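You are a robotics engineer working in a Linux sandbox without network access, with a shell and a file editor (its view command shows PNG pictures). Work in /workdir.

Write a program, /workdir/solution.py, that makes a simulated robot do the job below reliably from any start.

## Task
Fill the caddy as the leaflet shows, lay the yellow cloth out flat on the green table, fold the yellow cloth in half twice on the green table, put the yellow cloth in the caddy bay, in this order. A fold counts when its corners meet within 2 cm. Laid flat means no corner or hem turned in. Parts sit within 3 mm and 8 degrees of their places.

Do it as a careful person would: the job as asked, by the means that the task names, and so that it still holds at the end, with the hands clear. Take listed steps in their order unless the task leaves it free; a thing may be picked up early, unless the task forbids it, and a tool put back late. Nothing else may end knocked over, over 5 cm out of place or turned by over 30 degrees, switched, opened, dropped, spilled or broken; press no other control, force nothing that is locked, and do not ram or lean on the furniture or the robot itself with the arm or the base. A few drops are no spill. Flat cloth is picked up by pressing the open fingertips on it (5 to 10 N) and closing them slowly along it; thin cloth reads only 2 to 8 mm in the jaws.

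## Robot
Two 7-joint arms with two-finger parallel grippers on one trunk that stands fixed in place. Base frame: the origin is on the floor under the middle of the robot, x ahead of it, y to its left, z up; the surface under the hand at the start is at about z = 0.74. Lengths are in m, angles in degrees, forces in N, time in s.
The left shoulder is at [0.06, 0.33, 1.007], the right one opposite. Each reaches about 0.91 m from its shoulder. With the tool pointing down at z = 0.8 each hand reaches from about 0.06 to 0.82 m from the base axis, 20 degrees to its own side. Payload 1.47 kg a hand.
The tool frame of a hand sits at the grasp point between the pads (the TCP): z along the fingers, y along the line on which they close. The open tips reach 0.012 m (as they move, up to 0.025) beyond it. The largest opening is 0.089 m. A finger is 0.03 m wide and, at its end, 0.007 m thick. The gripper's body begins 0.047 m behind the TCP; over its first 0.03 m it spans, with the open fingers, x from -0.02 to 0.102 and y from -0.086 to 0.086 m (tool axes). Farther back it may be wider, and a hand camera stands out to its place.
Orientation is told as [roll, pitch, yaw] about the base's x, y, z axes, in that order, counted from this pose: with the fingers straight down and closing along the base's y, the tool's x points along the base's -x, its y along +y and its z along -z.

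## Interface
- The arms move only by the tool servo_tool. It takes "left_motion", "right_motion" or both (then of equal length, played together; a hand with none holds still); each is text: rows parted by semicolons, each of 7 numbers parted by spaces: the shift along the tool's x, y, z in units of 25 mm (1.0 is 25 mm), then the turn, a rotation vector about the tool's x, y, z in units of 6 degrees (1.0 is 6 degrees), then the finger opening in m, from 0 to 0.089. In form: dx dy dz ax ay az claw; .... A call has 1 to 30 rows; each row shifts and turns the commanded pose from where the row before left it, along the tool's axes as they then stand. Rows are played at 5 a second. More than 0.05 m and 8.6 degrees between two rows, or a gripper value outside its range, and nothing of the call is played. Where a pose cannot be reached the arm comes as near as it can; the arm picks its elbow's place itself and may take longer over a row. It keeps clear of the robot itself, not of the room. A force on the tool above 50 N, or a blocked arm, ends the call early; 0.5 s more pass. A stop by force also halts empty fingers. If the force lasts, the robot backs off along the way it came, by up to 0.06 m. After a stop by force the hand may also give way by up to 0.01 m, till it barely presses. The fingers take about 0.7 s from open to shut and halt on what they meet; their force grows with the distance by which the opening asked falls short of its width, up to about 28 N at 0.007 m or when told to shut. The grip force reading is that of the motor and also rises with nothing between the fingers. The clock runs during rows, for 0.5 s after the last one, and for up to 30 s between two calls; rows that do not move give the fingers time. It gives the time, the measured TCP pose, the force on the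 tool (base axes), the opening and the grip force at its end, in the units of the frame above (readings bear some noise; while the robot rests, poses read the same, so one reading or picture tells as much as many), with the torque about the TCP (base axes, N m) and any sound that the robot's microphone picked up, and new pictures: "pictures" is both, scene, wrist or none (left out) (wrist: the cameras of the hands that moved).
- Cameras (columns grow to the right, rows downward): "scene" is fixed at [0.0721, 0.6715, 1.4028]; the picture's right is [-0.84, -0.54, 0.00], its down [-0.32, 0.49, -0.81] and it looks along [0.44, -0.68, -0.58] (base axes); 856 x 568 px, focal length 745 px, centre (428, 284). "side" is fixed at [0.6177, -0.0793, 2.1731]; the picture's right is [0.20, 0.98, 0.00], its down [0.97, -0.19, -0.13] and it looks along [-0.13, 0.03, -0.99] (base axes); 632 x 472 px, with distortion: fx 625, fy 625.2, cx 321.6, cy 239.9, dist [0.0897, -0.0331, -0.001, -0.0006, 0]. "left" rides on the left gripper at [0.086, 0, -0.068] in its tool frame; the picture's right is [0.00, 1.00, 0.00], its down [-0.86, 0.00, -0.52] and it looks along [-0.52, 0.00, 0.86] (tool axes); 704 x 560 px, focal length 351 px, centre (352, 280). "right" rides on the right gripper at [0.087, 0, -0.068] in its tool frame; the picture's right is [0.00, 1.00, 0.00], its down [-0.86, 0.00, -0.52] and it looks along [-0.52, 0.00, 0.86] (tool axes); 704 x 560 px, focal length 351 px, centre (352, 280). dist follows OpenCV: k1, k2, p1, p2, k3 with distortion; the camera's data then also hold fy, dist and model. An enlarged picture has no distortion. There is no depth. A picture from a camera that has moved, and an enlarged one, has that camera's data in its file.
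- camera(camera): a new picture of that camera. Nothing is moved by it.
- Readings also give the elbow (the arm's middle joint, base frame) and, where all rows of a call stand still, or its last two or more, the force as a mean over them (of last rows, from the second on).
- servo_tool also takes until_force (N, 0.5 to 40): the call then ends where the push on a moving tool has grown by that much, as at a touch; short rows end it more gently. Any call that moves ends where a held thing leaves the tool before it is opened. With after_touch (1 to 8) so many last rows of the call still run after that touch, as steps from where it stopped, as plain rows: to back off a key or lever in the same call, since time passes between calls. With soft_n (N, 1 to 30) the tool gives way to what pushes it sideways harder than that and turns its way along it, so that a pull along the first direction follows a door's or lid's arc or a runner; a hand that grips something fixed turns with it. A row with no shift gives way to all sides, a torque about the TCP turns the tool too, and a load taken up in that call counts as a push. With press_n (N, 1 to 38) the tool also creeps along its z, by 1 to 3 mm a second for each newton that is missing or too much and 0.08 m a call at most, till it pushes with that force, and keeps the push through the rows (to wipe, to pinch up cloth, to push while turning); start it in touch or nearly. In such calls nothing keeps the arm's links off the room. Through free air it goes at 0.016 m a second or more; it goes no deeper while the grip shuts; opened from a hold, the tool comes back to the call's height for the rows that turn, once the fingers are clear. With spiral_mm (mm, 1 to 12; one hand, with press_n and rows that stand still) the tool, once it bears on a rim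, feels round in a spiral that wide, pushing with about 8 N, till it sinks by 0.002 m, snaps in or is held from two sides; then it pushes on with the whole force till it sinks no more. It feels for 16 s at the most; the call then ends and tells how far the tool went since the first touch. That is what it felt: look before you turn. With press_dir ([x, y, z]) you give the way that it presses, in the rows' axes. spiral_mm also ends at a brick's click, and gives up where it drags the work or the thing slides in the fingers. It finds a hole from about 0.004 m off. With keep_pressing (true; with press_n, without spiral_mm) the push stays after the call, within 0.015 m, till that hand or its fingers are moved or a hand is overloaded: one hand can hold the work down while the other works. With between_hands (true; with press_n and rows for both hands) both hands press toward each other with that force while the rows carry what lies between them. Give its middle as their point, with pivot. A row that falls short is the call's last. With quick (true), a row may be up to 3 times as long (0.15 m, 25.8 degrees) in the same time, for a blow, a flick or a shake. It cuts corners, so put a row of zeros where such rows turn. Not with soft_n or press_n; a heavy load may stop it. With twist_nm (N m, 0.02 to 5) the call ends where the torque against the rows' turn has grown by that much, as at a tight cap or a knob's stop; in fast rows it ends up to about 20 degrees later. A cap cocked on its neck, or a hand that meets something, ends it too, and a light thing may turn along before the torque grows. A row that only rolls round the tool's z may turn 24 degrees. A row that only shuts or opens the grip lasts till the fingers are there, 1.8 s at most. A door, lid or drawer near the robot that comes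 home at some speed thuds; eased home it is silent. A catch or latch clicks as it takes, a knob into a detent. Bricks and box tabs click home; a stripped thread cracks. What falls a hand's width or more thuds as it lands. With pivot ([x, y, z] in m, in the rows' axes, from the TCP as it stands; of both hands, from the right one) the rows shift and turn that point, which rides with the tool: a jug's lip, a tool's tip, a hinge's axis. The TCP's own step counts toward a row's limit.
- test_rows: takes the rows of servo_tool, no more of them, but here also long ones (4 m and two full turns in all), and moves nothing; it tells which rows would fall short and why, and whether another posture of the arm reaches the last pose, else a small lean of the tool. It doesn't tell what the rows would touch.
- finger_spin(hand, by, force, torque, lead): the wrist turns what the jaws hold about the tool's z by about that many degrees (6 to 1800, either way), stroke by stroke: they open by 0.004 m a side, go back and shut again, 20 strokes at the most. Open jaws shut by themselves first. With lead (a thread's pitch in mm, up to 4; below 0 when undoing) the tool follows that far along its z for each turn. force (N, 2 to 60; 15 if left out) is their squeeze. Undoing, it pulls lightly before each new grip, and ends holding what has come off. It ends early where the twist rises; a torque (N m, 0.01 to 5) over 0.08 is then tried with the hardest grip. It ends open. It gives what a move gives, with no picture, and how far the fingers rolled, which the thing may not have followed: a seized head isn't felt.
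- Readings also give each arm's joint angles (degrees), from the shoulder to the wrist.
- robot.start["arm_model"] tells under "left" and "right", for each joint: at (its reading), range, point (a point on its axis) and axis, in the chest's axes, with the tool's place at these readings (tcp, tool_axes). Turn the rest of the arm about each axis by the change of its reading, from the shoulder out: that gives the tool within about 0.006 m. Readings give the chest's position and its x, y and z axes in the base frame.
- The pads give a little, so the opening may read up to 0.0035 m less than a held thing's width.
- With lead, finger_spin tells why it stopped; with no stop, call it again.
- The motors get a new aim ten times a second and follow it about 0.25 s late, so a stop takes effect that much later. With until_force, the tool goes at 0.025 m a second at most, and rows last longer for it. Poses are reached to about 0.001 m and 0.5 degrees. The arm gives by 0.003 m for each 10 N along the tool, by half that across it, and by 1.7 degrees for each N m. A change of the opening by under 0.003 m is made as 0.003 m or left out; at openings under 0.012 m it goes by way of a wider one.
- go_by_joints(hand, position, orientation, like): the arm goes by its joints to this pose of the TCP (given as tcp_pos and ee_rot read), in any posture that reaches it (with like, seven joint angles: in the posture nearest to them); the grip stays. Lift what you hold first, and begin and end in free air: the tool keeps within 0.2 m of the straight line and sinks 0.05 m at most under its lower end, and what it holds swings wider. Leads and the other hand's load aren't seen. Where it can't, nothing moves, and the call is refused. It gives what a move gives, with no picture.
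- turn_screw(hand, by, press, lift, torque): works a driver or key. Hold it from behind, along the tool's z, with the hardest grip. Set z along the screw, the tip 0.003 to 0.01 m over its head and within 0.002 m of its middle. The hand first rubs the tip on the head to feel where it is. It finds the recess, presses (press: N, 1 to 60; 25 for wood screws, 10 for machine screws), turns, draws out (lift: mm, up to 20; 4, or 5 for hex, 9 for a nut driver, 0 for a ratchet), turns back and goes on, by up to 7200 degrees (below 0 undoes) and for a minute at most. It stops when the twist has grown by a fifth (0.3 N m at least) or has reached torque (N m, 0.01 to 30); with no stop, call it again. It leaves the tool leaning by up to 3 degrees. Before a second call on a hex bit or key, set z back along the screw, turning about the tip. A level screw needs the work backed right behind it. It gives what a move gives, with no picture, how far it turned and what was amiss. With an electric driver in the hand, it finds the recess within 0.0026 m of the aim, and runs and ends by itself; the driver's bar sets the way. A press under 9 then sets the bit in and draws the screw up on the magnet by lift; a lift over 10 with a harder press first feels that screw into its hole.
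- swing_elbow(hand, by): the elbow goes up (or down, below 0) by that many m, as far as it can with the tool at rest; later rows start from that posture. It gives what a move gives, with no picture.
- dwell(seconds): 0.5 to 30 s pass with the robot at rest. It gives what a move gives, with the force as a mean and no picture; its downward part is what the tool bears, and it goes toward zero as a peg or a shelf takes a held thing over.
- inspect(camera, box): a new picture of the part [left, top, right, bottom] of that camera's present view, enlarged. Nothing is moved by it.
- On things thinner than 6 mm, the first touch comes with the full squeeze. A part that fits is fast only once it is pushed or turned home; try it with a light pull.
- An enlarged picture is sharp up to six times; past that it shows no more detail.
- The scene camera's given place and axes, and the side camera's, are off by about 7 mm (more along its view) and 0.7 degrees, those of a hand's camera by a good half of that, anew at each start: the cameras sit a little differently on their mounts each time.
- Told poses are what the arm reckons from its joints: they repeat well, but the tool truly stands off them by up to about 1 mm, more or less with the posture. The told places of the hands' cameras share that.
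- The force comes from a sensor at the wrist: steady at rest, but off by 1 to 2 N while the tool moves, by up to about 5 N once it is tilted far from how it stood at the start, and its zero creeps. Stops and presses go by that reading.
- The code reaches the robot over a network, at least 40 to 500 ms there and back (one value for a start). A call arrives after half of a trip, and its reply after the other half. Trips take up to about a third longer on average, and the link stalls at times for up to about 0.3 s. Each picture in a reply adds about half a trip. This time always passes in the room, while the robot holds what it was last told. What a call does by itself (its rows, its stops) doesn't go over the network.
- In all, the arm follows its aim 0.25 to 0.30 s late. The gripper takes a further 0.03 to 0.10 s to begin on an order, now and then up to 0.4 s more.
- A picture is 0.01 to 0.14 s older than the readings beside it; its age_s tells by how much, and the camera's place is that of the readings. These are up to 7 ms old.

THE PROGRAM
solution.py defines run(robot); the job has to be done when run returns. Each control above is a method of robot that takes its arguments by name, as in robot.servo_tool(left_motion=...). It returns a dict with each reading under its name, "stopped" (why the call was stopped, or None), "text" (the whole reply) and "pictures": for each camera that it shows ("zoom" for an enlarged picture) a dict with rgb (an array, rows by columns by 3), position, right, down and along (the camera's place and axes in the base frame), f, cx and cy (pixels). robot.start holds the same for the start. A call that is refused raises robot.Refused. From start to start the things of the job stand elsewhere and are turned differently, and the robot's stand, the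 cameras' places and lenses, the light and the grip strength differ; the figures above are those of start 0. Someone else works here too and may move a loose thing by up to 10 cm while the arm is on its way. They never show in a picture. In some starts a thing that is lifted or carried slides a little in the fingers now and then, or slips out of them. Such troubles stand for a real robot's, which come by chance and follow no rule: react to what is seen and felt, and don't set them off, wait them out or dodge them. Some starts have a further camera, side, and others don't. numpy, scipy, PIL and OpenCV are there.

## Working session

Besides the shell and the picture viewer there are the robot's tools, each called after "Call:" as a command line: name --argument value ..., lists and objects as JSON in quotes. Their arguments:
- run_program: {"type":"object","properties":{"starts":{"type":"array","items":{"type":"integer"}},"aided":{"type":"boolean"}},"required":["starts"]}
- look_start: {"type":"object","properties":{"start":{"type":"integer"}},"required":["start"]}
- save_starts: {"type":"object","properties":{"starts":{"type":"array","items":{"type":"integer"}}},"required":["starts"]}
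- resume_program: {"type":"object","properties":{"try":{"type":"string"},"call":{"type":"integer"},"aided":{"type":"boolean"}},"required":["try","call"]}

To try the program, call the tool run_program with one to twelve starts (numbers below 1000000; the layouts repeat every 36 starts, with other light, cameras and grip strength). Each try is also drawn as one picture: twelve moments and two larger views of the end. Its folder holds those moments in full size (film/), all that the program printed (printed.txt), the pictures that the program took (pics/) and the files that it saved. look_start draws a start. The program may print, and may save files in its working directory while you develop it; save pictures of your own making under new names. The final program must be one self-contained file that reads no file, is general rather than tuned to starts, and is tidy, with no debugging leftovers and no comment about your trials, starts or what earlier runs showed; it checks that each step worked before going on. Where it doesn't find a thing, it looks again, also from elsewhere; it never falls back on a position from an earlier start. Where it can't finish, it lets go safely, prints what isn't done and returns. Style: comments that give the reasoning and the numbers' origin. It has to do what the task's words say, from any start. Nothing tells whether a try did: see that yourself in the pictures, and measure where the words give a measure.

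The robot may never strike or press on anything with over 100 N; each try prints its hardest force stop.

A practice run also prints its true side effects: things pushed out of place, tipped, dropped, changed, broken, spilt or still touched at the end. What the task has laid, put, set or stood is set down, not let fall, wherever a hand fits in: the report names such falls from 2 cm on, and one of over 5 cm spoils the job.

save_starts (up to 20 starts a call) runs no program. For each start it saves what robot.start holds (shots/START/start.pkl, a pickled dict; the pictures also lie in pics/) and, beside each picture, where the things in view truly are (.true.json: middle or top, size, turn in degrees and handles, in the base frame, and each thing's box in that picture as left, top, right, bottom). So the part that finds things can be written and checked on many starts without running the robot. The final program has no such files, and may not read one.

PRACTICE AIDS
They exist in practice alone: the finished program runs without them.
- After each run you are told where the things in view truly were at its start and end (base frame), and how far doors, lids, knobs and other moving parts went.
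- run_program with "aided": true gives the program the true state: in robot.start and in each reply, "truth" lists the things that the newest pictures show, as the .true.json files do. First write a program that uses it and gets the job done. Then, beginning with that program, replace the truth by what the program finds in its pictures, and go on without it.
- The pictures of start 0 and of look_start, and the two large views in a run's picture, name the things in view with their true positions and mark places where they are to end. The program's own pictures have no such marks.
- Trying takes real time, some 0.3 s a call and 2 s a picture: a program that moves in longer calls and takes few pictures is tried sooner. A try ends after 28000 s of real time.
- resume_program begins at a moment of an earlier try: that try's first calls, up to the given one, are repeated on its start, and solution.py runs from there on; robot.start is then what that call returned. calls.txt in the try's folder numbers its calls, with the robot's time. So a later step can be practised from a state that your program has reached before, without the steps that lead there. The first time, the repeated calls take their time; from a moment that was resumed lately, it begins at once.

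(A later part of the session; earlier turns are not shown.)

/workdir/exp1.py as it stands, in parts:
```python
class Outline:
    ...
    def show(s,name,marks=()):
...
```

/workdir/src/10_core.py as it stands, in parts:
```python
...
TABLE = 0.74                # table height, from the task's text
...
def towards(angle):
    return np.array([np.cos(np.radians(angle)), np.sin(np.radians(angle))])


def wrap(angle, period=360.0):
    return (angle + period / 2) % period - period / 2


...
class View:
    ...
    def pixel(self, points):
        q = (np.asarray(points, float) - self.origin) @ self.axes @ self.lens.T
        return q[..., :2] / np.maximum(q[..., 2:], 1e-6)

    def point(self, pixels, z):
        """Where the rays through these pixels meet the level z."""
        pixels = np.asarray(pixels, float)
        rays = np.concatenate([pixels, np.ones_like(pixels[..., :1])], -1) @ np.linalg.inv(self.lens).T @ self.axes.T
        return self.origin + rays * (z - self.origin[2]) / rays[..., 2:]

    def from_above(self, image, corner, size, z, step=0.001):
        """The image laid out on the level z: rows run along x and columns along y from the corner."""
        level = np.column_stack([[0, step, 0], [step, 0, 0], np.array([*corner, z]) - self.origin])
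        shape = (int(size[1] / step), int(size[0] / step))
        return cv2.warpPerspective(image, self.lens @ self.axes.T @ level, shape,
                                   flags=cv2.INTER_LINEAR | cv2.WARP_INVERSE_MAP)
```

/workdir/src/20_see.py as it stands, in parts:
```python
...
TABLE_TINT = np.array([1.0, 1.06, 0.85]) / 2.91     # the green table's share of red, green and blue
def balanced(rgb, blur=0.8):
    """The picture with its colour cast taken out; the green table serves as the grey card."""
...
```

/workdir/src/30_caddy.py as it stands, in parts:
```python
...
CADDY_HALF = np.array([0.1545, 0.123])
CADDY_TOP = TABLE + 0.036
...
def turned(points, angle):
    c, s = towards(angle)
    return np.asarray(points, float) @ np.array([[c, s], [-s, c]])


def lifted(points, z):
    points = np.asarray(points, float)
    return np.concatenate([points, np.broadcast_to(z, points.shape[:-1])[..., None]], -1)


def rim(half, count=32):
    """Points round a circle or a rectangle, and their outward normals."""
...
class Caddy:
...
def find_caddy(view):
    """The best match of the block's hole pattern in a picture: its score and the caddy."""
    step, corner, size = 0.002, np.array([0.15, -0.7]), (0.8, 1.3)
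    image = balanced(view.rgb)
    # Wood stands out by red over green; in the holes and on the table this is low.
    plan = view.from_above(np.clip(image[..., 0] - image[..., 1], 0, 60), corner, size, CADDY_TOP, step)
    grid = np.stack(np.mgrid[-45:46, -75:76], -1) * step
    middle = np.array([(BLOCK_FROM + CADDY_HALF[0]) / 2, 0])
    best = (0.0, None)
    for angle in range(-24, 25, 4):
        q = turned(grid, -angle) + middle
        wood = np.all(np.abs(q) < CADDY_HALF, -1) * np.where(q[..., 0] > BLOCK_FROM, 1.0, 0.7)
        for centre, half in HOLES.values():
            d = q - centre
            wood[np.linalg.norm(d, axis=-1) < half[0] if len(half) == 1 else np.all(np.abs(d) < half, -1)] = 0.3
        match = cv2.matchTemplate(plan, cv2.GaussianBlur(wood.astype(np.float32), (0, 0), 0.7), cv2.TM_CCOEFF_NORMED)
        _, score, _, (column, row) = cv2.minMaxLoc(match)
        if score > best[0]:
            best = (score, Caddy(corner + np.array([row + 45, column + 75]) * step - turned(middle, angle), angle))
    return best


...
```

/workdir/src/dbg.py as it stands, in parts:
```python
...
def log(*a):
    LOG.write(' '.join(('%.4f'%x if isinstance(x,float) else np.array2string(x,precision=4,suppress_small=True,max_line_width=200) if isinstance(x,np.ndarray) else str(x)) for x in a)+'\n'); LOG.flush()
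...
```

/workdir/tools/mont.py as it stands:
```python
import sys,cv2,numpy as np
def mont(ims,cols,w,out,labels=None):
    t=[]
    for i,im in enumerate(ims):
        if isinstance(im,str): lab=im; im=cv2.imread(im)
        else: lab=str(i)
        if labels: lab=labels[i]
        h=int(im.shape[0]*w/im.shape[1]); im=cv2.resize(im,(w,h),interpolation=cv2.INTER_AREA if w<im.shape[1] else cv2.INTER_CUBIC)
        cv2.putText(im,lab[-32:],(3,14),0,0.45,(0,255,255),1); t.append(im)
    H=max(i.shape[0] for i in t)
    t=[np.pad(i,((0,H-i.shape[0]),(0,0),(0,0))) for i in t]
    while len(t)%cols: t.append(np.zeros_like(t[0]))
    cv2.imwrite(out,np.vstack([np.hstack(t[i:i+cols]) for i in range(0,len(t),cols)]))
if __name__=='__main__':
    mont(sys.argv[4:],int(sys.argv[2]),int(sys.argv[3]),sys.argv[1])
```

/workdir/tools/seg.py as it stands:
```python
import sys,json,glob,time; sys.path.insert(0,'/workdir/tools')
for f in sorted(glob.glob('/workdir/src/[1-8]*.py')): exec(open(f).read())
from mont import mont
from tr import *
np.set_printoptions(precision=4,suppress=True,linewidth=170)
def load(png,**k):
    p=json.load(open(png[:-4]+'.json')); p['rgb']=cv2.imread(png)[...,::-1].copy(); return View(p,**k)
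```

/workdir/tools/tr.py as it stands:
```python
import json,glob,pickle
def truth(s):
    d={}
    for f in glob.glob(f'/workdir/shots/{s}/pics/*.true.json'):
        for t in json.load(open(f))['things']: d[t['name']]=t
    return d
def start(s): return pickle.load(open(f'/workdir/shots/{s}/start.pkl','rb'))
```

View /workdir/v/a.png

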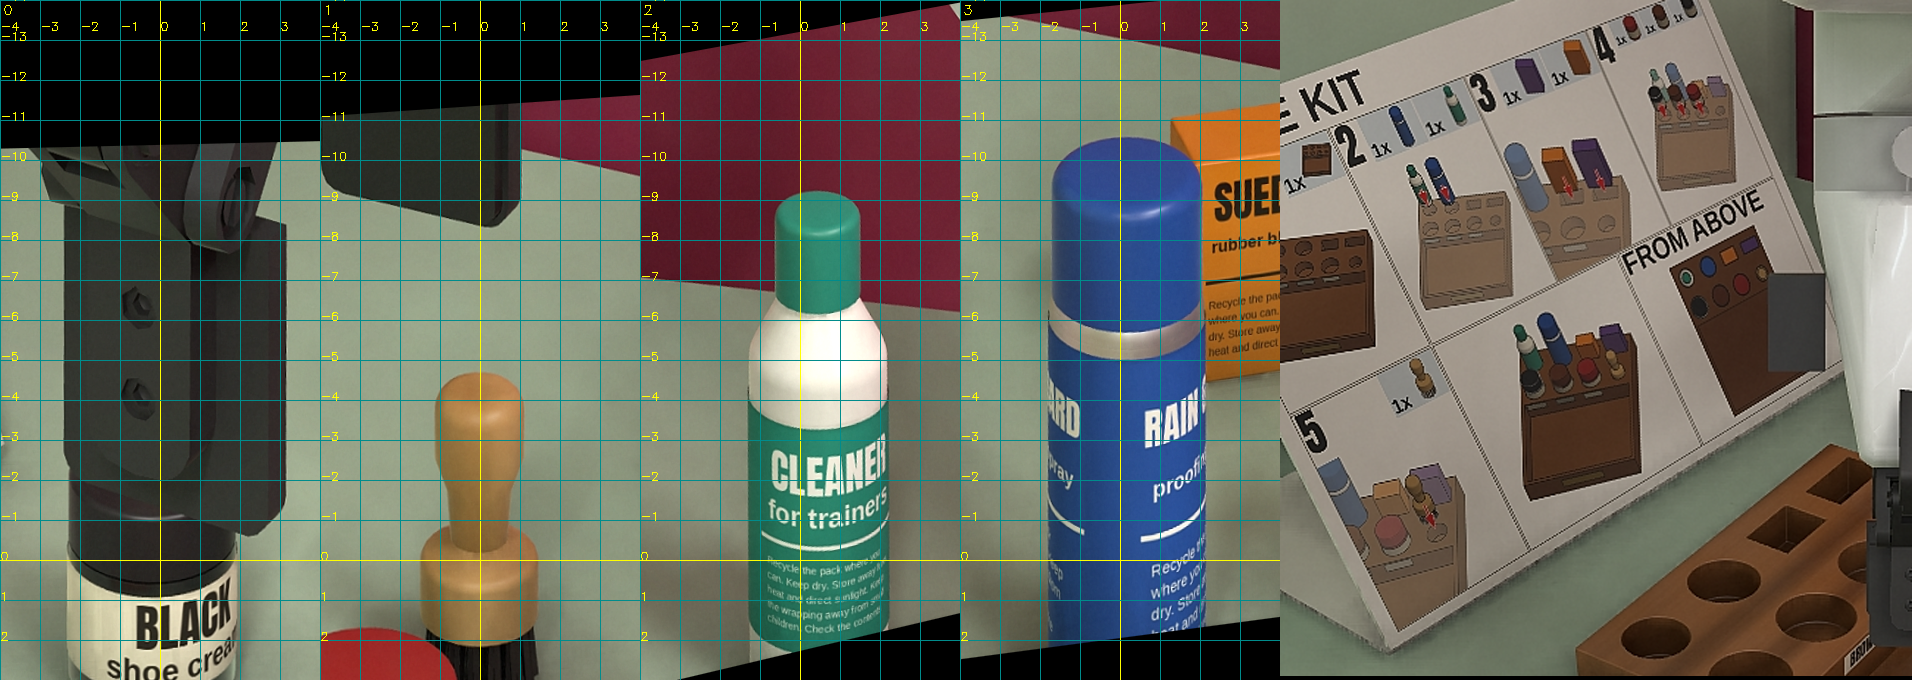

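```bash
cd /workdir && cat > /tmp/c.py <<'EOF'
exec(open('/workdir/tools/seg.py').read())
N=['black cream jar','brown cream jar','red cream jar','round dauber','small cleaner bottle','proofing spray can','suede rubber pack','lace pack','wooden caddy','yellow cloth']
S={n:[] for n in N+['table']}
for s in range(36):
    for cam in ('right','left'):
        v=load(f'shots/{s}/pics/000_{cam}.png'); im=balanced(v.rgb)
        sh=im/im.sum(2,keepdims=True); tb=np.linalg.norm(sh-TABLE_TINT,axis=2)<0.015
        ref=np.median(im.sum(2)[tb]); S['table'].append([ref,0,0])
        for t in json.load(open(f'shots/{s}/pics/000_{cam}.true.json'))['things']:
            if t['name'] in N[:9]:
                c=np.array([*t['centre'][:2],t['foot_top_z'][1]])
                if t['name']=='wooden caddy': c[0]+=0.093
                u=v.pixel(c)
                if 5<u[0]<698 and 5<u[1]<320:
                    col=np.median(im[int(u[1])-1:int(u[1])+2,int(u[0])-1:int(u[0])+2].reshape(-1,3),0)
                    S[t['name']].append([*(col[:2]/col.sum()),col.sum()/ref])
for n in S:
    if S[n]:
        a=np.array(S[n]); print(n,len(a),np.percentile(a,[10,50,90],axis=0).T.round(3).tolist())
EOF
python3 /tmp/c.py
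```

```text
black cream jar 9 [[0.356, 0.369, 0.401], [0.318, 0.333, 0.349], [0.22, 0.304, 0.342]]
brown cream jar 30 [[0.522, 0.543, 0.573], [0.281, 0.293, 0.301], [0.324, 0.425, 0.479]]
red cream jar 19 [[0.616, 0.664, 0.677], [0.173, 0.182, 0.21], [0.457, 0.55, 0.609]]
round dauber 21 [[0.453, 0.47, 0.478], [0.336, 0.339, 0.342], [0.731, 0.829, 0.998]]
small cleaner bottle 16 [[0.176, 0.187, 0.195], [0.452, 0.457, 0.463], [0.576, 0.664, 0.745]]
proofing spray can 21 [[0.18, 0.185, 0.193], [0.292, 0.297, 0.303], [0.541, 0.614, 0.658]]
suede rubber pack 20 [[0.564, 0.584, 0.596], [0.315, 0.32, 0.324], [0.757, 0.847, 0.934]]
lace pack 22 [[0.354, 0.358, 0.36], [0.234, 0.24, 0.247], [0.591, 0.647, 0.737]]
wooden caddy 24 [[0.461, 0.477, 0.504], [0.314, 0.323, 0.327], [0.429, 0.634, 0.775]]
table 72 [[286.864, 343.308, 414.559], [0.0, 0.0, 0.0], [0.0, 0.0, 0.0]]
```

```bash
cd /workdir && cat > /tmp/c.py <<'EOF'
exec(open('/workdir/tools/seg.py').read())
st=start(0)
for j in st['arm_model']['right']['joints'] if 'joints' in st['arm_model']['right'] else [st['arm_model']['right']]: print(j)
v=load('shots/0/pics/000_scene.png')
for px in [(408,20),(408,110)]:
    r=v.point(px,0.0)-v.origin
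    for X in (0.96,0.98,1.0): print(px,X,v.origin+r*(X-v.origin[0])/r[0])
print(v.point((640,480),0.0),v.point((662,476),0.0))
for s in range(36):
    T=truth(s)
    if 'leaflet' in T: print(s,np.round(np.array(T['leaflet']['centre'][:2])-T['wooden caddy']['centre'][:2],3),T['leaflet']['yaw'],T['leaflet']['size'],end='; ')
print([ (s,start(s)['right_tcp_pos'],start(s)['left_tcp_pos']) for s in (1,2,3,22,31)])
EOF
python3 /tmp/c.py
```

```text
{'at': [76.21, -38.49, -43.94, 124.55, -25.71, 85.64, -138.72], 'range': [[-175.0, 175.0], [-116.0, 118.0], [-175.0, 175.0], [-3.0, 181.0], [-175.0, 175.0], [-95.0, 178.0], [-175.0, 175.0]], 'point': [[0.06, -0.33, 0.0], [0.06, -0.33, 0.0], [0.0165, -0.5071, 0.2293], [0.059, -0.4871, 0.2529], [0.3418, -0.2837, 0.2969], [0.3418, -0.2837, 0.2969], [0.3991, -0.2336, 0.2]], 'axis': [[0.0, 0.0, 1.0], [-0.9712, 0.2384, 0.0], [-0.1484, -0.6045, 0.7827], [-0.5698, 0.6991, 0.4319], [0.7498, 0.6574, -0.0748], [-0.6593, 0.7519, -0.0008], [0.0014, 0.0002, -1.0]], 'slides': [False, False, False, False, False, False, False], 'tcp': [0.3993, -0.2336, 0.0502], 'tool_axes': [[-1.0, 0.0006, -0.0014], [0.0006, 1.0, 0.0002], [0.0014, 0.0002, -1.0]]}
(408, 20) 0.96 [ 0.96   -0.6209  0.9464]
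(408, 20) 0.98 [ 0.98   -0.65    0.9362]
(408, 20) 1.0 [ 1.     -0.6791  0.9259]
(408, 110) 0.96 [ 0.96   -0.6156  0.7521]
(408, 110) 0.98 [ 0.98   -0.6446  0.7375]
(408, 110) 1.0 [ 1.     -0.6736  0.7228]
[ 0.282  -0.5719  0.    ] [ 0.2424 -0.6118  0.    ]
1 [0.333 0.036] -92.0 [0.42, 0.193, 0.265]; 4 [0.359 0.003] -93.0 [0.42, 0.193, 0.265]; 6 [0.318 0.025] -84.0 [0.42, 0.193, 0.265]; 7 [ 0.314 -0.025] -83.0 [0.42, 0.193, 0.265]; 16 [ 0.332 -0.024] -90.0 [0.42, 0.193, 0.265]; 21 [0.305 0.09 ] -95.0 [0.42, 0.193, 0.265]; 26 [ 0.319 -0.07 ] -89.0 [0.42, 0.193, 0.265]; 27 [ 0.338 -0.082] -90.0 [0.42, 0.193, 0.265]; 28 [0.306 0.107] -92.0 [0.42, 0.193, 0.265]; 29 [0.289 0.082] -89.0 [0.42, 0.193, 0.265]; 30 [0.321 0.019] -97.0 [0.42, 0.193, 0.265]; [(1, [0.3754, -0.1116, 1.069], [0.4765, 0.2992, 1.0158]), (2, [0.4382, -0.1506, 1.0528], [0.4315, 0.1674, 1.0316]), (3, [0.3709, -0.1252, 1.0784], [0.3572, 0.1612, 1.094]), (22, [0.4291, -0.4759, 1.0161], [0.4597, -0.0525, 1.0214]), (31, [0.2613, -0.5435, 1.0403], [0.4294, 0.1742, 1.0304])]
```

```bash
cd /workdir && cat > /tmp/c.py <<'EOF'
exec(open('/workdir/tools/seg.py').read())
for s in (0,1,2,3,23,24,22,31):
    st=start(s); T=truth(s); print(s,T['wooden caddy']['centre'],st['right_elbow'],st['right_joint angles'],st['left_elbow'])
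EOF
python3 /tmp/c.py; python3 tools/mont.py v/a.png 3 560 shots/{0,1,3,23,24,22}/pics/000_scene.png $(ls shots/{0,1,3,23,24,22}/pics/000_side.png 2>/dev/null | head -3)
```

```text
0 [0.48, -0.06, 0.758] [0.0589, -0.487, 1.2601] [76.2, -38.5, -43.9, 124.6, -25.7, 85.6, -138.7] [0.0401, 0.357, 1.303]
1 [0.43, 0.09, 0.758] [0.0361, -0.3709, 1.301] [47.9, -18.9, -11.1, 118.9, -3.6, 79.7, -141.9] [0.059, 0.3799, 1.2998]
2 [0.53, -0.01, 0.758] [0.0958, -0.4081, 1.2921] [86.5, -21.1, -51.7, 114.9, -16.9, 78.9, -140.0] [0.049, 0.3558, 1.3031]
3 [0.53, 0.04, 0.758] [0.0448, -0.3989, 1.2959] [61.1, -22.6, -22.3, 119.1, -8.5, 82.1, -138.5] [0.0261, 0.425, 1.287]
23 [0.53, 0.04, 0.758] [0.0421, -0.3991, 1.2959] [60.2, -22.9, -21.5, 118.0, -8.3, 83.6, -138.9] [0.075, 0.447, 1.2802]
24 [0.53, 0.04, 0.758] [0.041, -0.4051, 1.294] [60.8, -24.0, -22.4, 120.2, -9.0, 82.2, -138.6] [0.0241, 0.3758, 1.2989]
22 [0.63, -0.31, 0.758] [0.0791, -0.2339, 1.2881] [-77.8, -24.7, 47.9, 124.2, 18.8, 73.8, 142.0] [0.153, 0.245, 1.277]
31 [0.63, -0.06, 0.758] [-0.039, -0.2409, 1.2731] [-43.2, -36.7, -2.5, 137.1, -1.6, 79.6, 134.8] [0.0451, 0.359, 1.303]
```

View /workdir/v/a.png

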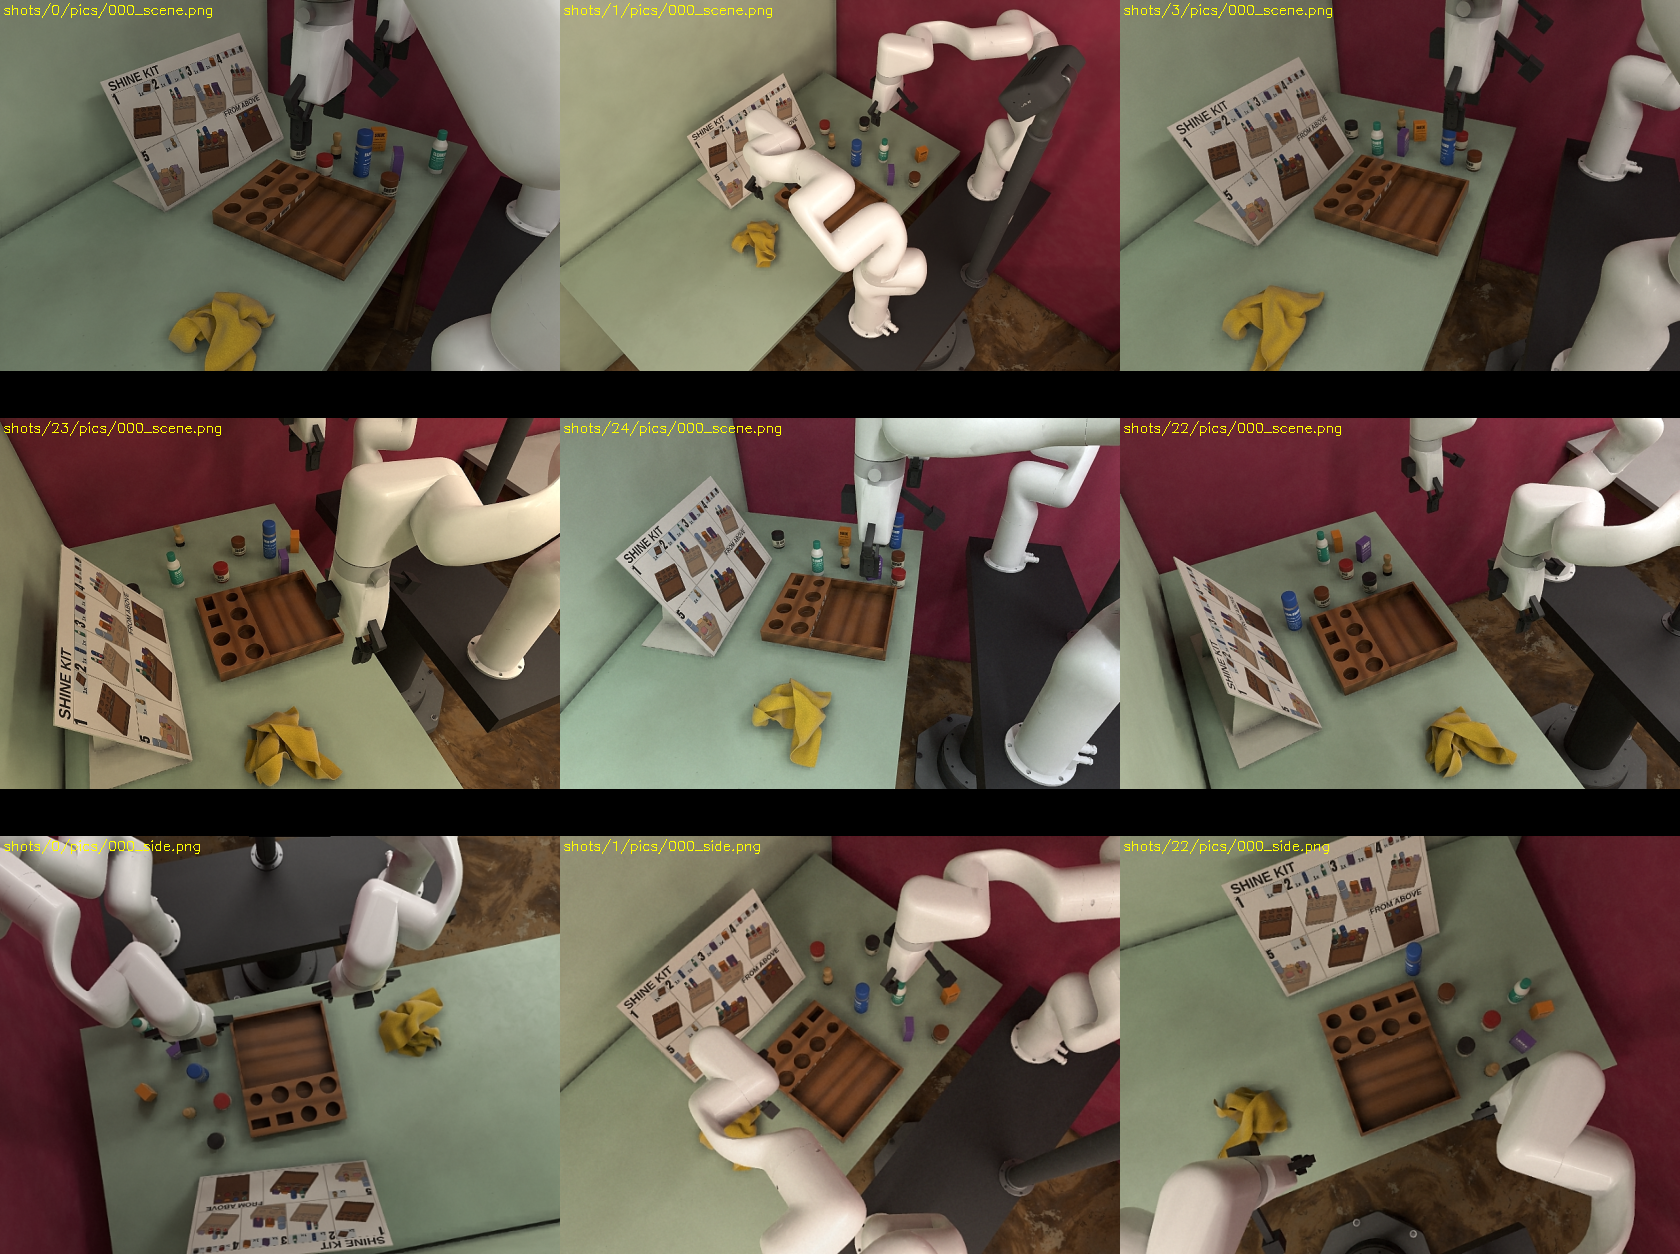

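```bash
cd /workdir && cat > src/20_see.py <<'EOF'


# ---------------------------------------------------------------- colours

# Measured on the things' tops in white-balanced pictures: the shares of red and of
# green in a pixel, and its brightness against the table's.
COLOURS = {
    "table": (0.344, 0.364, 0.9), "paper": (0.360, 0.333, 1.15), "wood": (0.477, 0.323, 0.52),
    "cleaner bottle": (0.187, 0.457, 0.62), "spray can": (0.185, 0.297, 0.58),
    "suede pack": (0.584, 0.320, 0.78), "lace pack": (0.358, 0.240, 0.58),
    "black jar": (0.355, 0.333, 0.25), "brown jar": (0.543, 0.293, 0.40),
    "red jar": (0.664, 0.182, 0.50), "dauber": (0.470, 0.339, 0.85), "cloth": (0.50, 0.39, 0.85),
}
TABLE_TINT = np.array([1.0, 1.06, 0.85]) / 2.91     # the green table's share of red, green and blue


def balanced(rgb, blur=0.8):
    """The picture with its colour cast taken out and the table's brightness set to 340
    (summed over red, green and blue); the green table serves as the grey card."""
    image = cv2.GaussianBlur(rgb.astype(np.float32), (0, 0), blur)
    flat = image[::4, ::4].reshape(-1, 3)
    flat = flat[flat[:, 1] > 45]
    share = flat / flat.sum(1, keepdims=True)
    tint, level = TABLE_TINT, 340.0
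    for radius in (0.06, 0.04, 0.02):
        near = (np.linalg.norm(share - tint, axis=1) < radius) & (share[:, 1] > share[:, [0, 2]].mean(1) + 0.02)
        if near.sum() > 100:
            tint, level = np.median(share[near], 0), np.median(flat[near].sum(1))
    return image * (TABLE_TINT / tint * 340.0 / level).astype(np.float32)


def yellowness(image):
    """About 0.27 on the cloth, 0.07 on the table, 0.12 on the floor and 0.14 on the caddy."""
    return (image[..., 1] - image[..., 2]) / (image.sum(2) + 20)


def colour_masks(view):
    """For each known colour, the pixels that are nearer to it than to any other."""
    image = balanced(view.rgb)
    total = image.sum(2) + 1
    red, green, light = image[..., 0] / total, image[..., 1] / total, np.log(total / 340)
    # Shade changes brightness far more than hue, so brightness counts for little.
    apart = [(red - r) ** 2 + 2 * (green - g) ** 2 + (0.075 * (light - np.float32(np.log(b)))) ** 2
             for r, g, b in COLOURS.values()]
    nearest = np.argmin(apart, 0)
    return {name: nearest == i for i, name in enumerate(COLOURS)}


def sample(mask, pixels):
    """The mask at these pixels; NaN outside the picture."""
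    column, row = np.moveaxis(np.rint(pixels).astype(int), -1, 0)
    inside = (row >= 0) & (row < mask.shape[0]) & (column >= 0) & (column < mask.shape[1])
    return np.where(inside, mask[row * inside, column * inside], np.nan)
EOF
python3 - <<'EOF'
s=open('/workdir/src/30_caddy.py').read()
s=s.replace("""    plan = view.from_above(np.clip(image[..., 0] - image[..., 1], 0, 60), corner, size, CADDY_TOP, step)
""","""    plan = view.from_above(np.clip(image[..., 0] - image[..., 1], 0, 60), corner, size, CADDY_TOP, step)
    # A fine check pattern keeps blank parts of the plan from matching everything.
    plan += 2 * (np.indices(plan.shape).sum(0) % 2)
""")
open('/workdir/src/30_caddy.py','w').write(s)
EOF
cat > /tmp/c.py <<'EOF'
exec(open('/workdir/tools/seg.py').read())
ims=[]
pal={'table':(120,160,120),'paper':(255,255,255),'wood':(60,100,140),'cleaner bottle':(0,255,0),'spray can':(255,0,0),'suede pack':(0,140,255),'lace pack':(200,0,150),'black jar':(0,0,0),'brown jar':(255,255,0),'red jar':(0,0,255),'dauber':(200,150,255),'cloth':(0,255,255)}
for s in (0,5,9,14,22,27):
    v=load(f'shots/{s}/pics/000_right.png'); M=colour_masks(v); o=np.zeros_like(v.rgb)
    for n in M: o[M[n]]=pal[n]
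    ims+=[np.clip(balanced(v.rgb),0,255).astype(np.uint8)[...,::-1].copy(),o]
mont(ims,4,440,'v/a.png')
for s in range(36):
    C=np.array(truth(s)['wooden caddy']['centre'][:2]); o=[]
    for cam in ('scene','side','left','right'):
        f=f'shots/{s}/pics/000_{cam}.png'
        if glob.glob(f):
            sc,c=find_caddy(load(f)); o.append('%s %.2f/%d'%(cam[:2],sc,1000*np.linalg.norm(c.xy-C)))
    print(s,*o,end=' | ')
EOF
python3 /tmp/c.py
```

```text
0 sc 0.86/41 si 0.97/14 le 0.91/3 ri 0.93/9 | 1 sc 0.53/683 si 0.89/5 le 0.88/3 ri 0.92/4 | 2 sc 0.83/19 si 0.83/5 le 0.88/6 ri 0.91/6 | 3 sc 0.88/10 si 0.96/7 le 0.89/4 ri 0.75/8 | 4 sc 0.93/17 si 0.96/2 le 0.56/60 ri 0.95/2 | 5 sc 0.88/13 si 0.93/6 le 0.70/2 ri 0.85/4 | 6 sc 0.88/29 si 0.94/5 le 0.79/10 ri 0.83/2 | 7 sc 0.89/14 si 0.80/8 le 0.81/6 ri 0.91/10 | 8 sc 0.90/4 si 0.96/9 le 0.89/5 ri 0.64/8 | 9 sc 0.87/8 si 0.95/12 le 0.60/6 ri 0.88/8 | 10 sc 0.88/20 si 0.77/6 le 0.75/5 ri 0.66/6 | 11 sc 0.88/8 si 0.85/14 le 0.86/13 ri 0.94/6 | 12 sc 0.90/6 si 0.95/6 le 0.81/3 ri 0.84/4 | 13 sc 0.88/13 si 0.82/9 le 0.87/9 ri 0.93/8 | 14 sc 0.93/18 si 0.71/4 le 0.90/5 ri 0.88/5 | 15 sc 0.91/10 si 0.96/8 le 0.92/5 ri 0.95/6 | 16 sc 0.92/16 si 0.79/8 le 0.91/6 ri 0.95/6 | 17 sc 0.89/6 si 0.62/5 le 0.95/1 ri 0.95/4 | 18 sc 0.95/23 si 0.96/6 le 0.72/2 ri 0.70/7 | 19 sc 0.88/7 si 0.96/4 le 0.83/1 ri 0.90/2 | 20 sc 0.91/9 si 0.95/5 le 0.86/9 ri 0.95/6 | 21 sc 0.94/3 si 0.63/4 le 0.90/2 ri 0.94/8 | 22 sc 0.92/0 si 0.96/10 le 0.62/6 ri 0.71/3 | 23 sc 0.91/12 si 0.95/9 le 0.74/1 ri 0.88/5 | 24 sc 0.88/5 si 0.89/15 le 0.91/2 ri 0.88/5 | 25 sc 0.88/10 si 0.94/6 le 0.61/117 ri 0.84/11 | 26 sc 0.93/18 si 0.95/13 le 0.91/4 ri 0.86/6 | 27 sc 0.92/15 si 0.75/67 le 0.93/5 ri 0.95/3 | 28 sc 0.86/20 si 0.94/9 le 0.95/3 ri 0.95/6 | 29 sc 0.63/145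 si 0.96/6 le 0.78/19 ri 0.89/4 | 30 sc 0.88/7 si 0.96/1 le 0.94/3 ri 0.68/2 | 31 sc 0.93/9 si 0.96/12 le 0.65/158 ri 0.59/486 | 32 sc 0.88/12 si 0.95/4 le 0.64/7 ri 0.84/2 | 33 sc 0.92/9 si 0.79/7 le 0.91/5 ri 0.89/6 | 34 sc 0.94/8 si 0.96/9 le 0.71/7 ri 0.82/8 | 35 sc 0.91/13 si 0.49/163 le 0.93/1 ri 0.95/2 | 
```

View /workdir/v/a.png

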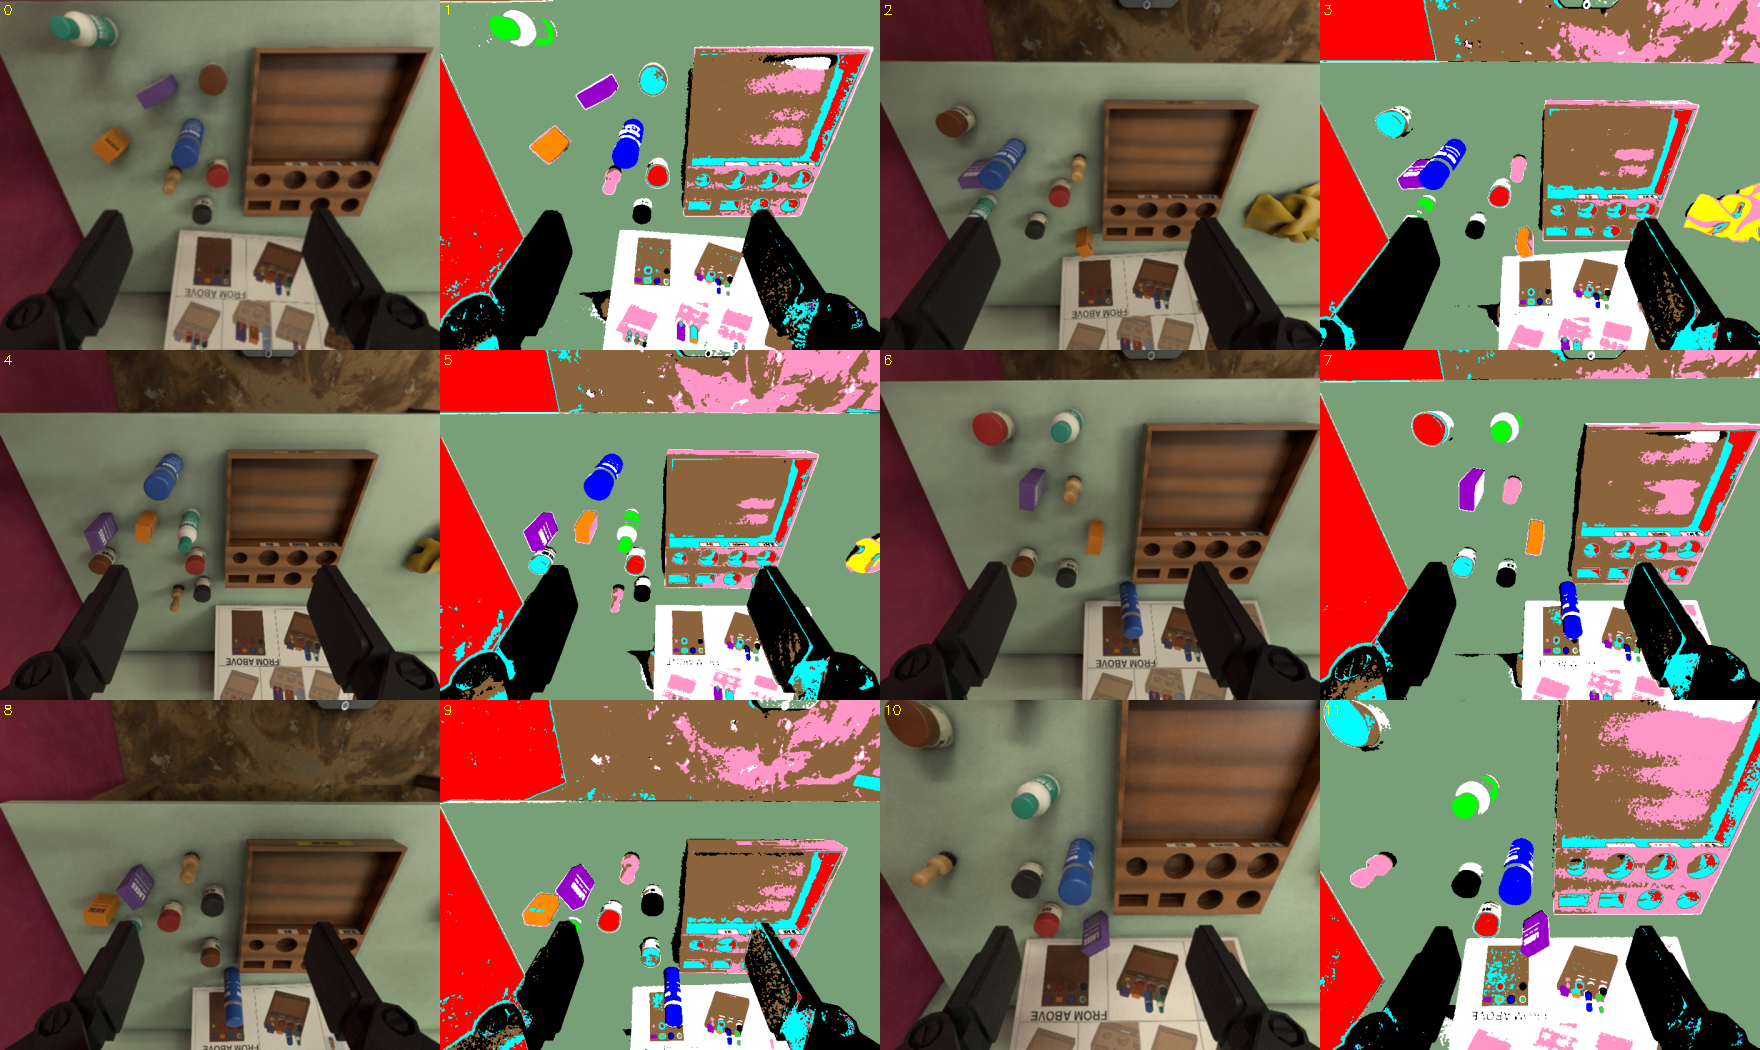

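```bash
cd /workdir && cat > src/40_parts.py <<'EOF'


# ---------------------------------------------------------------- the parts

class Part:
    """A part's model, measured in enlarged pictures. It stands on its foot, which has the
    given half size (one number is a radius). The piece in its own colour is given as rings
    (height, radius) or is the whole box. The fingers grip this width, their tips going so
    far below its top (the deepest bite first); its hole is so deep."""

    def __init__(self, height, half, width, bites, depth, rings=None):
        self.height, self.half, self.width, self.bites, self.depth = height, half, width, bites, depth
        self.box = rings is None
        if self.box:
            self.shape = np.array([(x * half[0], y * half[1], z) for x in (-1, 1) for y in (-1, 1) for z in (0, height)])
        else:
            self.shape = np.vstack([lifted(rim((r,), 24)[0], z) for z, r in rings])


LID = ((0.034, 0.0205), (0.049, 0.0205), (0.050, 0.0195))
PARTS = {
    "spray can": Part(0.122, (0.019,), 0.038, (0.042, 0.030), 0.030, ((0.091, 0.0185), (0.118, 0.0185), (0.122, 0.015))),
    "cleaner bottle": Part(0.112, (0.017,), 0.034, (0.058, 0.050), 0.030, ((0.092, 0.0105), (0.110, 0.0105), (0.112, 0.0085))),
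    "lace pack": Part(0.072, (0.011, 0.022), 0.022, (0.034, 0.026, 0.018), 0.030),
    "suede pack": Part(0.060, (0.013, 0.019), 0.026, (0.026, 0.020, 0.014), 0.030),
    "red jar": Part(0.050, (0.0205,), 0.041, (0.022, 0.016), 0.024, LID),
    "brown jar": Part(0.050, (0.0205,), 0.041, (0.022, 0.016), 0.024, LID),
    "black jar": Part(0.050, (0.0205,), 0.041, (0.022, 0.016), 0.024, LID),
    "dauber": Part(0.070, (0.0145,), 0.022, (0.030, 0.022, 0.016), 0.024,
                   ((0.016, 0.0145), (0.030, 0.0145), (0.064, 0.011), (0.068, 0.009), (0.070, 0.005))),
}
# The leaflet's steps 2 to 5; within a step the order is free.
STEPS = (("spray can", "cleaner bottle"), ("lace pack", "suede pack"), ("red jar", "brown jar", "black jar"), ("dauber",))


class Spot:
    """Where a part stands: the middle of its foot, and its turn."""

    def __init__(self, xy, angle=0.0, z=TABLE):
        self.xy, self.angle, self.z = np.array(xy[:2], float), float(angle), float(z)

    def world(self, points):
        return lifted(self.xy + turned(points[:, :2], self.angle), self.z + points[:, 2])


AROUND = towards(np.arange(0, 360, 12)).T


def patches(mask, least=40):
    """The outlines of a mask's patches that the picture shows whole."""
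    mask = cv2.morphologyEx(mask.astype(np.uint8), cv2.MORPH_OPEN, np.ones((3, 3)))
    for outline in cv2.findContours(mask, cv2.RETR_EXTERNAL, cv2.CHAIN_APPROX_SIMPLE)[0]:
        points = outline[:, 0]
        if cv2.contourArea(outline) > least and points.min() > 0 and np.all(points.max(0) < np.array(mask.shape[::-1]) - 1):
            yield outline


def fit_outline(view, outline, shape_at, guesses):
    """Fits a convex shape to a patch, by how far each reaches in thirty directions of the
    picture. Gives the misfit (m) and the best values for shape_at."""
    seen = (outline[:, 0] @ AROUND.T).max(0) + 0.5
    pixel_size = ((shape_at(guesses[0]).mean(0) - view.origin) @ view.axes[:, 2]) / view.lens[0, 0]

    def misses(values):
        return ((view.pixel(shape_at(values)) @ AROUND.T).max(0) - seen) * pixel_size

    def even(values):
        miss = misses(values)
        return miss - np.median(miss)       # blur and thresholds grow or shrink a patch evenly

    guess = min(guesses, key=lambda g: np.abs(misses(g)).mean())
    if np.abs(misses(guess)).mean() > 0.012:
        return np.inf, guess
    values = least_squares(even, guess, loss="soft_l1", f_scale=0.0005, x_scale=0.001, max_nfev=15).x
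    shrunk = np.median(misses(values))
    return np.abs(even(values)).mean() + 0.5 * max(0, abs(shrunk) - 1.5 * pixel_size), values


def sightings(view, masks, name, allowed, z=TABLE):
    """The patches in a picture that may be this part, upright on the level z, as (misfit,
    spot), the best first."""
    part, found = PARTS[name], []
    mask = masks[name] | masks["wood"] if name in ("brown jar", "dauber") else masks[name]
    for outline in patches(mask):
        left, top, width, height = cv2.boundingRect(outline)
        box = np.s_[top:top + height, left:left + width]
        xy = view.point([left + (width - 1) / 2, top + (height - 1) / 2], z + (part.shape[:, 2].min() + part.height) / 2)[:2]
        if masks[name][box].sum() < 0.3 * mask[box].sum() or not allowed(xy):
            continue
        # The angle is fitted in units that move a box's corner about as far as a shift does.
        spot_of = lambda v: Spot(v[:2], v[2] * 3000 if part.box else 0, z)
        guesses = [np.append(xy, a / 3000) for a in range(0, 180, 15)] if part.box else [xy]
        misfit, values = fit_outline(view, outline, lambda v: spot_of(v).world(part.shape), guesses)
        found.append((misfit, spot_of(values)))
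    return sorted(found, key=lambda f: f[0])


# ---------------------------------------------------------------- the leaflet

# An A3 sheet (0.42 by 0.297 m) that leans back by 27 degrees on a prop 0.2 m deep.
SHEET_HALF, SHEET_LENGTH, SHEET_DEPTH = 0.21, 0.297, 0.2
SHEET_UP = np.array([np.sin(np.radians(27)), 0, np.cos(np.radians(27))])


def find_leaflet(views, caddy):
    """The middle of the leaflet's lower edge and its turn: the place at which paper shows
    just inside the sheet's border and none just outside."""
    def border(inset):
        lower = [inset * SHEET_UP + [0, y, 0] for y in np.linspace(-0.2, 0.2, 15)]
        sides = [s * SHEET_UP + [0, y, 0] for s in np.linspace(0.01, 0.25, 9) for y in (inset - SHEET_HALF, SHEET_HALF - inset)]
        return np.array(lower + sides)

    papers = [colour_masks(view)["paper"] for view in views]
    best, span = np.array([*caddy.world((0.27, 0)), 0.0]), np.array([0.12, 0.30, 20])
    for inset in (0.012, 0.005):
        axes = [np.linspace(b - s, b + s, n) for b, s, n in zip(best, span, (17, 31, 9))]
        shifts = np.stack(np.meshgrid(axes[0], axes[1], [TABLE]), -1).reshape(-1, 1, 3)
        scores = np.zeros((len(axes[2]), len(shifts)))
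        for i, angle in enumerate(axes[2]):
            for view, paper in zip(views, papers):
                inner, outer = (sample(paper, view.pixel(shifts + Spot((0, 0), angle, 0).world(border(k))))
                                for k in (inset, -inset))
                scores[i] += np.nansum(inner - outer, axis=1)
        i, j = np.unravel_index(np.argmax(scores), scores.shape)
        best, span = np.array([*shifts[j, 0, :2], axes[2][i]]), np.array([0.02, 0.025, 5])
    return Spot(best[:2], best[2]) if scores.max() >= 10 else None


def table_edges(views):
    """The x of the table's front edge and the y of its right end, or None if they don't show."""
    step, corner, size = 0.002, np.array([0.1, -1.0]), (0.7, 1.6)
    green = seen = 0
    for view in views:
        masks = colour_masks(view)
        green = green + view.from_above(masks["table"].astype(np.float32), corner, size, TABLE, step)
        seen = seen + view.from_above((~masks["black jar"]).astype(np.float32), corner, size, TABLE, step)
    top = cv2.morphologyEx((green > 0.5 * seen + 0.1).astype(np.uint8), cv2.MORPH_OPEN, np.ones((15, 15)))
    _, labels, stats, _ = cv2.connectedComponentsWithStats(top)
    if len(stats) < 2:
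        return None
    top, bare = labels == 1 + np.argmax(stats[1:, cv2.CC_STAT_AREA]), (green < 0.1) & (seen > 0.9)
    edges = []
    for axis in (0, 1):
        # An edge is the first row (or column) with table on one side and something else seen on the other.
        votes = (top & np.roll(bare, 3, axis) & ~np.roll(top, 1, axis)).sum(1 - axis)
        votes = np.convolve(votes, np.ones(5), "same")
        first = np.flatnonzero(top.sum(1 - axis) > 10)[0]
        if votes[first:first + 6].max() < 25:
            return None
        edges.append(corner[axis] + step * (first + np.argmax(votes[first:first + 6])))
    return edges
EOF
cat >> tools/seg.py <<'EOF'
TN={'black jar':'black cream jar','brown jar':'brown cream jar','red jar':'red cream jar','dauber':'round dauber','cleaner bottle':'small cleaner bottle','spray can':'proofing spray can','suede pack':'suede rubber pack','lace pack':'lace pack'}
EOF
cat > /tmp/c.py <<'EOF'
exec(open('/workdir/tools/seg.py').read())
t0=time.time()
for s in range(0,36,2):
    T=truth(s); C=np.array(T['wooden caddy']['centre'][:2]); v=load(f'shots/{s}/pics/000_right.png'); M=colour_masks(v); o=[]
    ok=lambda xy:np.any(np.abs(xy-C)>CADDY_HALF+0.005) and -0.2<xy[0]-C[0]<0.45 and -0.5<xy[1]-C[1]<-0.05
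    for n in PARTS:
        f=sightings(v,M,n,ok); t=T[TN[n]]
        o.append(n[:3]+' '+','.join('%.1f/%d%s'%(m*1000,1000*np.linalg.norm(p.xy-t['centre'][:2]),'/%d'%wrap(p.angle+90-t['yaw'],180) if PARTS[n].box else '') for m,p in f[:2] if m<0.004))
    vs=[v,load(f'shots/{s}/pics/000_left.png')]
    L=find_leaflet(vs,Caddy(C,0)); e=table_edges(vs)
    print(s,*o,'L',L and (np.round(L.xy-C+turned([0.0965,0],L.angle),3),L.angle-90),e and np.round(e-C,3))
print(time.time()-t0)
EOF
python3 /tmp/c.py
```

```text
0 spr 0.3/5,3.8/40 cle 0.2/6,2.7/37 lac 0.9/5/-2 sue 1.5/5/-3 red 0.5/6 bro 0.2/5 bla 0.4/8 dau 0.5/7 L (array([ 0.341, -0.072]), -96.25) [-0.216 -0.508]
2 spr 0.4/1,1.8/69 cle 0.1/8 lac 0.3/5/0 sue 1.8/8/-1 red 0.8/4 bro 0.3/6 bla 0.5/10 dau 0.7/8,3.7/180 L (array([0.309, 0.029]), -92.5) [-0.216 -0.514]
4 spr 0.2/3 cle 1.9/43 lac 0.4/3/-1 sue 2.2/3/0 red 0.5/2 bro 0.4/3 bla  dau 0.5/3 L (array([0.364, 0.004]), -93.75) None
6 spr 0.2/2,2.8/36 cle 0.5/1 lac 1.8/1/2 sue 1.2/2/0 red  bro 0.4/2 bla  dau 3.8/272 L (array([0.324, 0.025]), -85.0) None
8 spr 0.7/4,2.8/92 cle 0.4/6,2.5/117 lac 1.0/5/10 sue 2.7/2/0 red 2.8/462 bro 2.6/177 bla 0.5/8 dau  L (array([ 0.366, -0.029]), -91.25) [-0.22  -0.512]
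10 spr 2.8/72,3.5/7 cle 0.6/8,2.6/131 lac 1.0/3/-1 sue  red  bro  bla 0.6/4 dau  L (array([0.281, 0.066]), -87.5) [-0.214 -0.51 ]
12 spr 0.3/1,2.7/44 cle 0.2/0 lac 0.7/2/0 sue  red 0.9/3 bro  bla 0.5/8 dau 0.2/1 L (array([ 0.319, -0.035]), -90.0) [-0.212 -0.504]
14 spr 0.5/2,3.0/82 cle 0.1/2,3.8/25 lac 0.7/3/1 sue 0.9/3/-1 red 0.5/2 bro 0.5/5 bla 0.5/5 dau 0.5/3 L (array([ 0.341, -0.015]), -88.75) [-0.212 -0.504]
16 spr 0.3/6 cle 0.3/4 lac 3.2/1/0 sue 0.8/2/0 red 0.5/1 bro  bla 0.5/1 dau 0.5/3,3.8/251 L (array([ 0.336, -0.022]), -90.0) None
18 spr 0.5/12,3.9/126 cle 0.9/8,2.0/97 lac 0.6/8/0 sue 3.2/9/-88 red  bro  bla  dau 1.0/6,3.2/136 L (array([ 0.359, -0.03 ]), -91.25) [-0.212 -0.512]
20 spr 0.3/7 cle 0.3/7,2.1/75 lac 1.1/6/0 sue 1.5/6/0 red 0.9/7 bro 0.4/9 bla 0.3/6 dau 0.5/8 L (array([0.359, 0.054]), -87.5) None
22 spr 0.4/5 cle  lac 0.6/3/0 sue 1.0/3/0 red 0.6/2 bro 0.6/0 bla 0.4/1 dau 0.5/3 L (array([ 0.351, -0.028]), -88.75) [-0.21  -0.504]
24 spr 0.3/8,1.4/41 cle 0.3/9,0.8/62 lac 0.7/5/0 sue 1.0/9/-1 red 0.7/5 bro 0.2/5 bla 0.5/9 dau 0.7/6,3.9/117 L (array([ 0.351, -0.01 ]), -88.75) [-0.208 -0.514]
26 spr 0.2/4 cle 0.2/5,1.4/50 lac  sue  red 0.6/4 bro 0.3/4 bla 2.0/7 dau 0.4/4 L (array([ 0.326, -0.07 ]), -90.0) [-0.21  -0.516]
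28 spr 0.2/3,2.6/38 cle 0.2/3,2.5/55 lac 0.5/4/0 sue 3.1/7/6 red 0.7/4 bro 0.3/4 bla 0.5/4 dau 0.5/3 L (array([0.309, 0.106]), -92.5) None
30 spr 0.2/5,1.3/48 cle 0.2/2 lac  sue  red 0.6/5 bro  bla 0.4/4 dau  L (array([0.323, 0.018]), -96.25) None
32 spr 0.4/1,3.1/83 cle 0.2/2,1.5/62 lac 1.3/2/1 sue  red 0.6/2 bro 1.0/4 bla 1.5/6,3.4/217 dau  L (array([ 0.329, -0.031]), -92.5) [-0.214 -0.502]
34 spr 2.4/61 cle 0.1/4,2.8/62 lac 0.9/4/-1 sue  red 0.7/3 bro 0.4/5 bla 0.4/4 dau 0.3/7 L (array([ 0.351, -0.071]), -83.75) [-0.208 -0.512]
4.929727792739868
```

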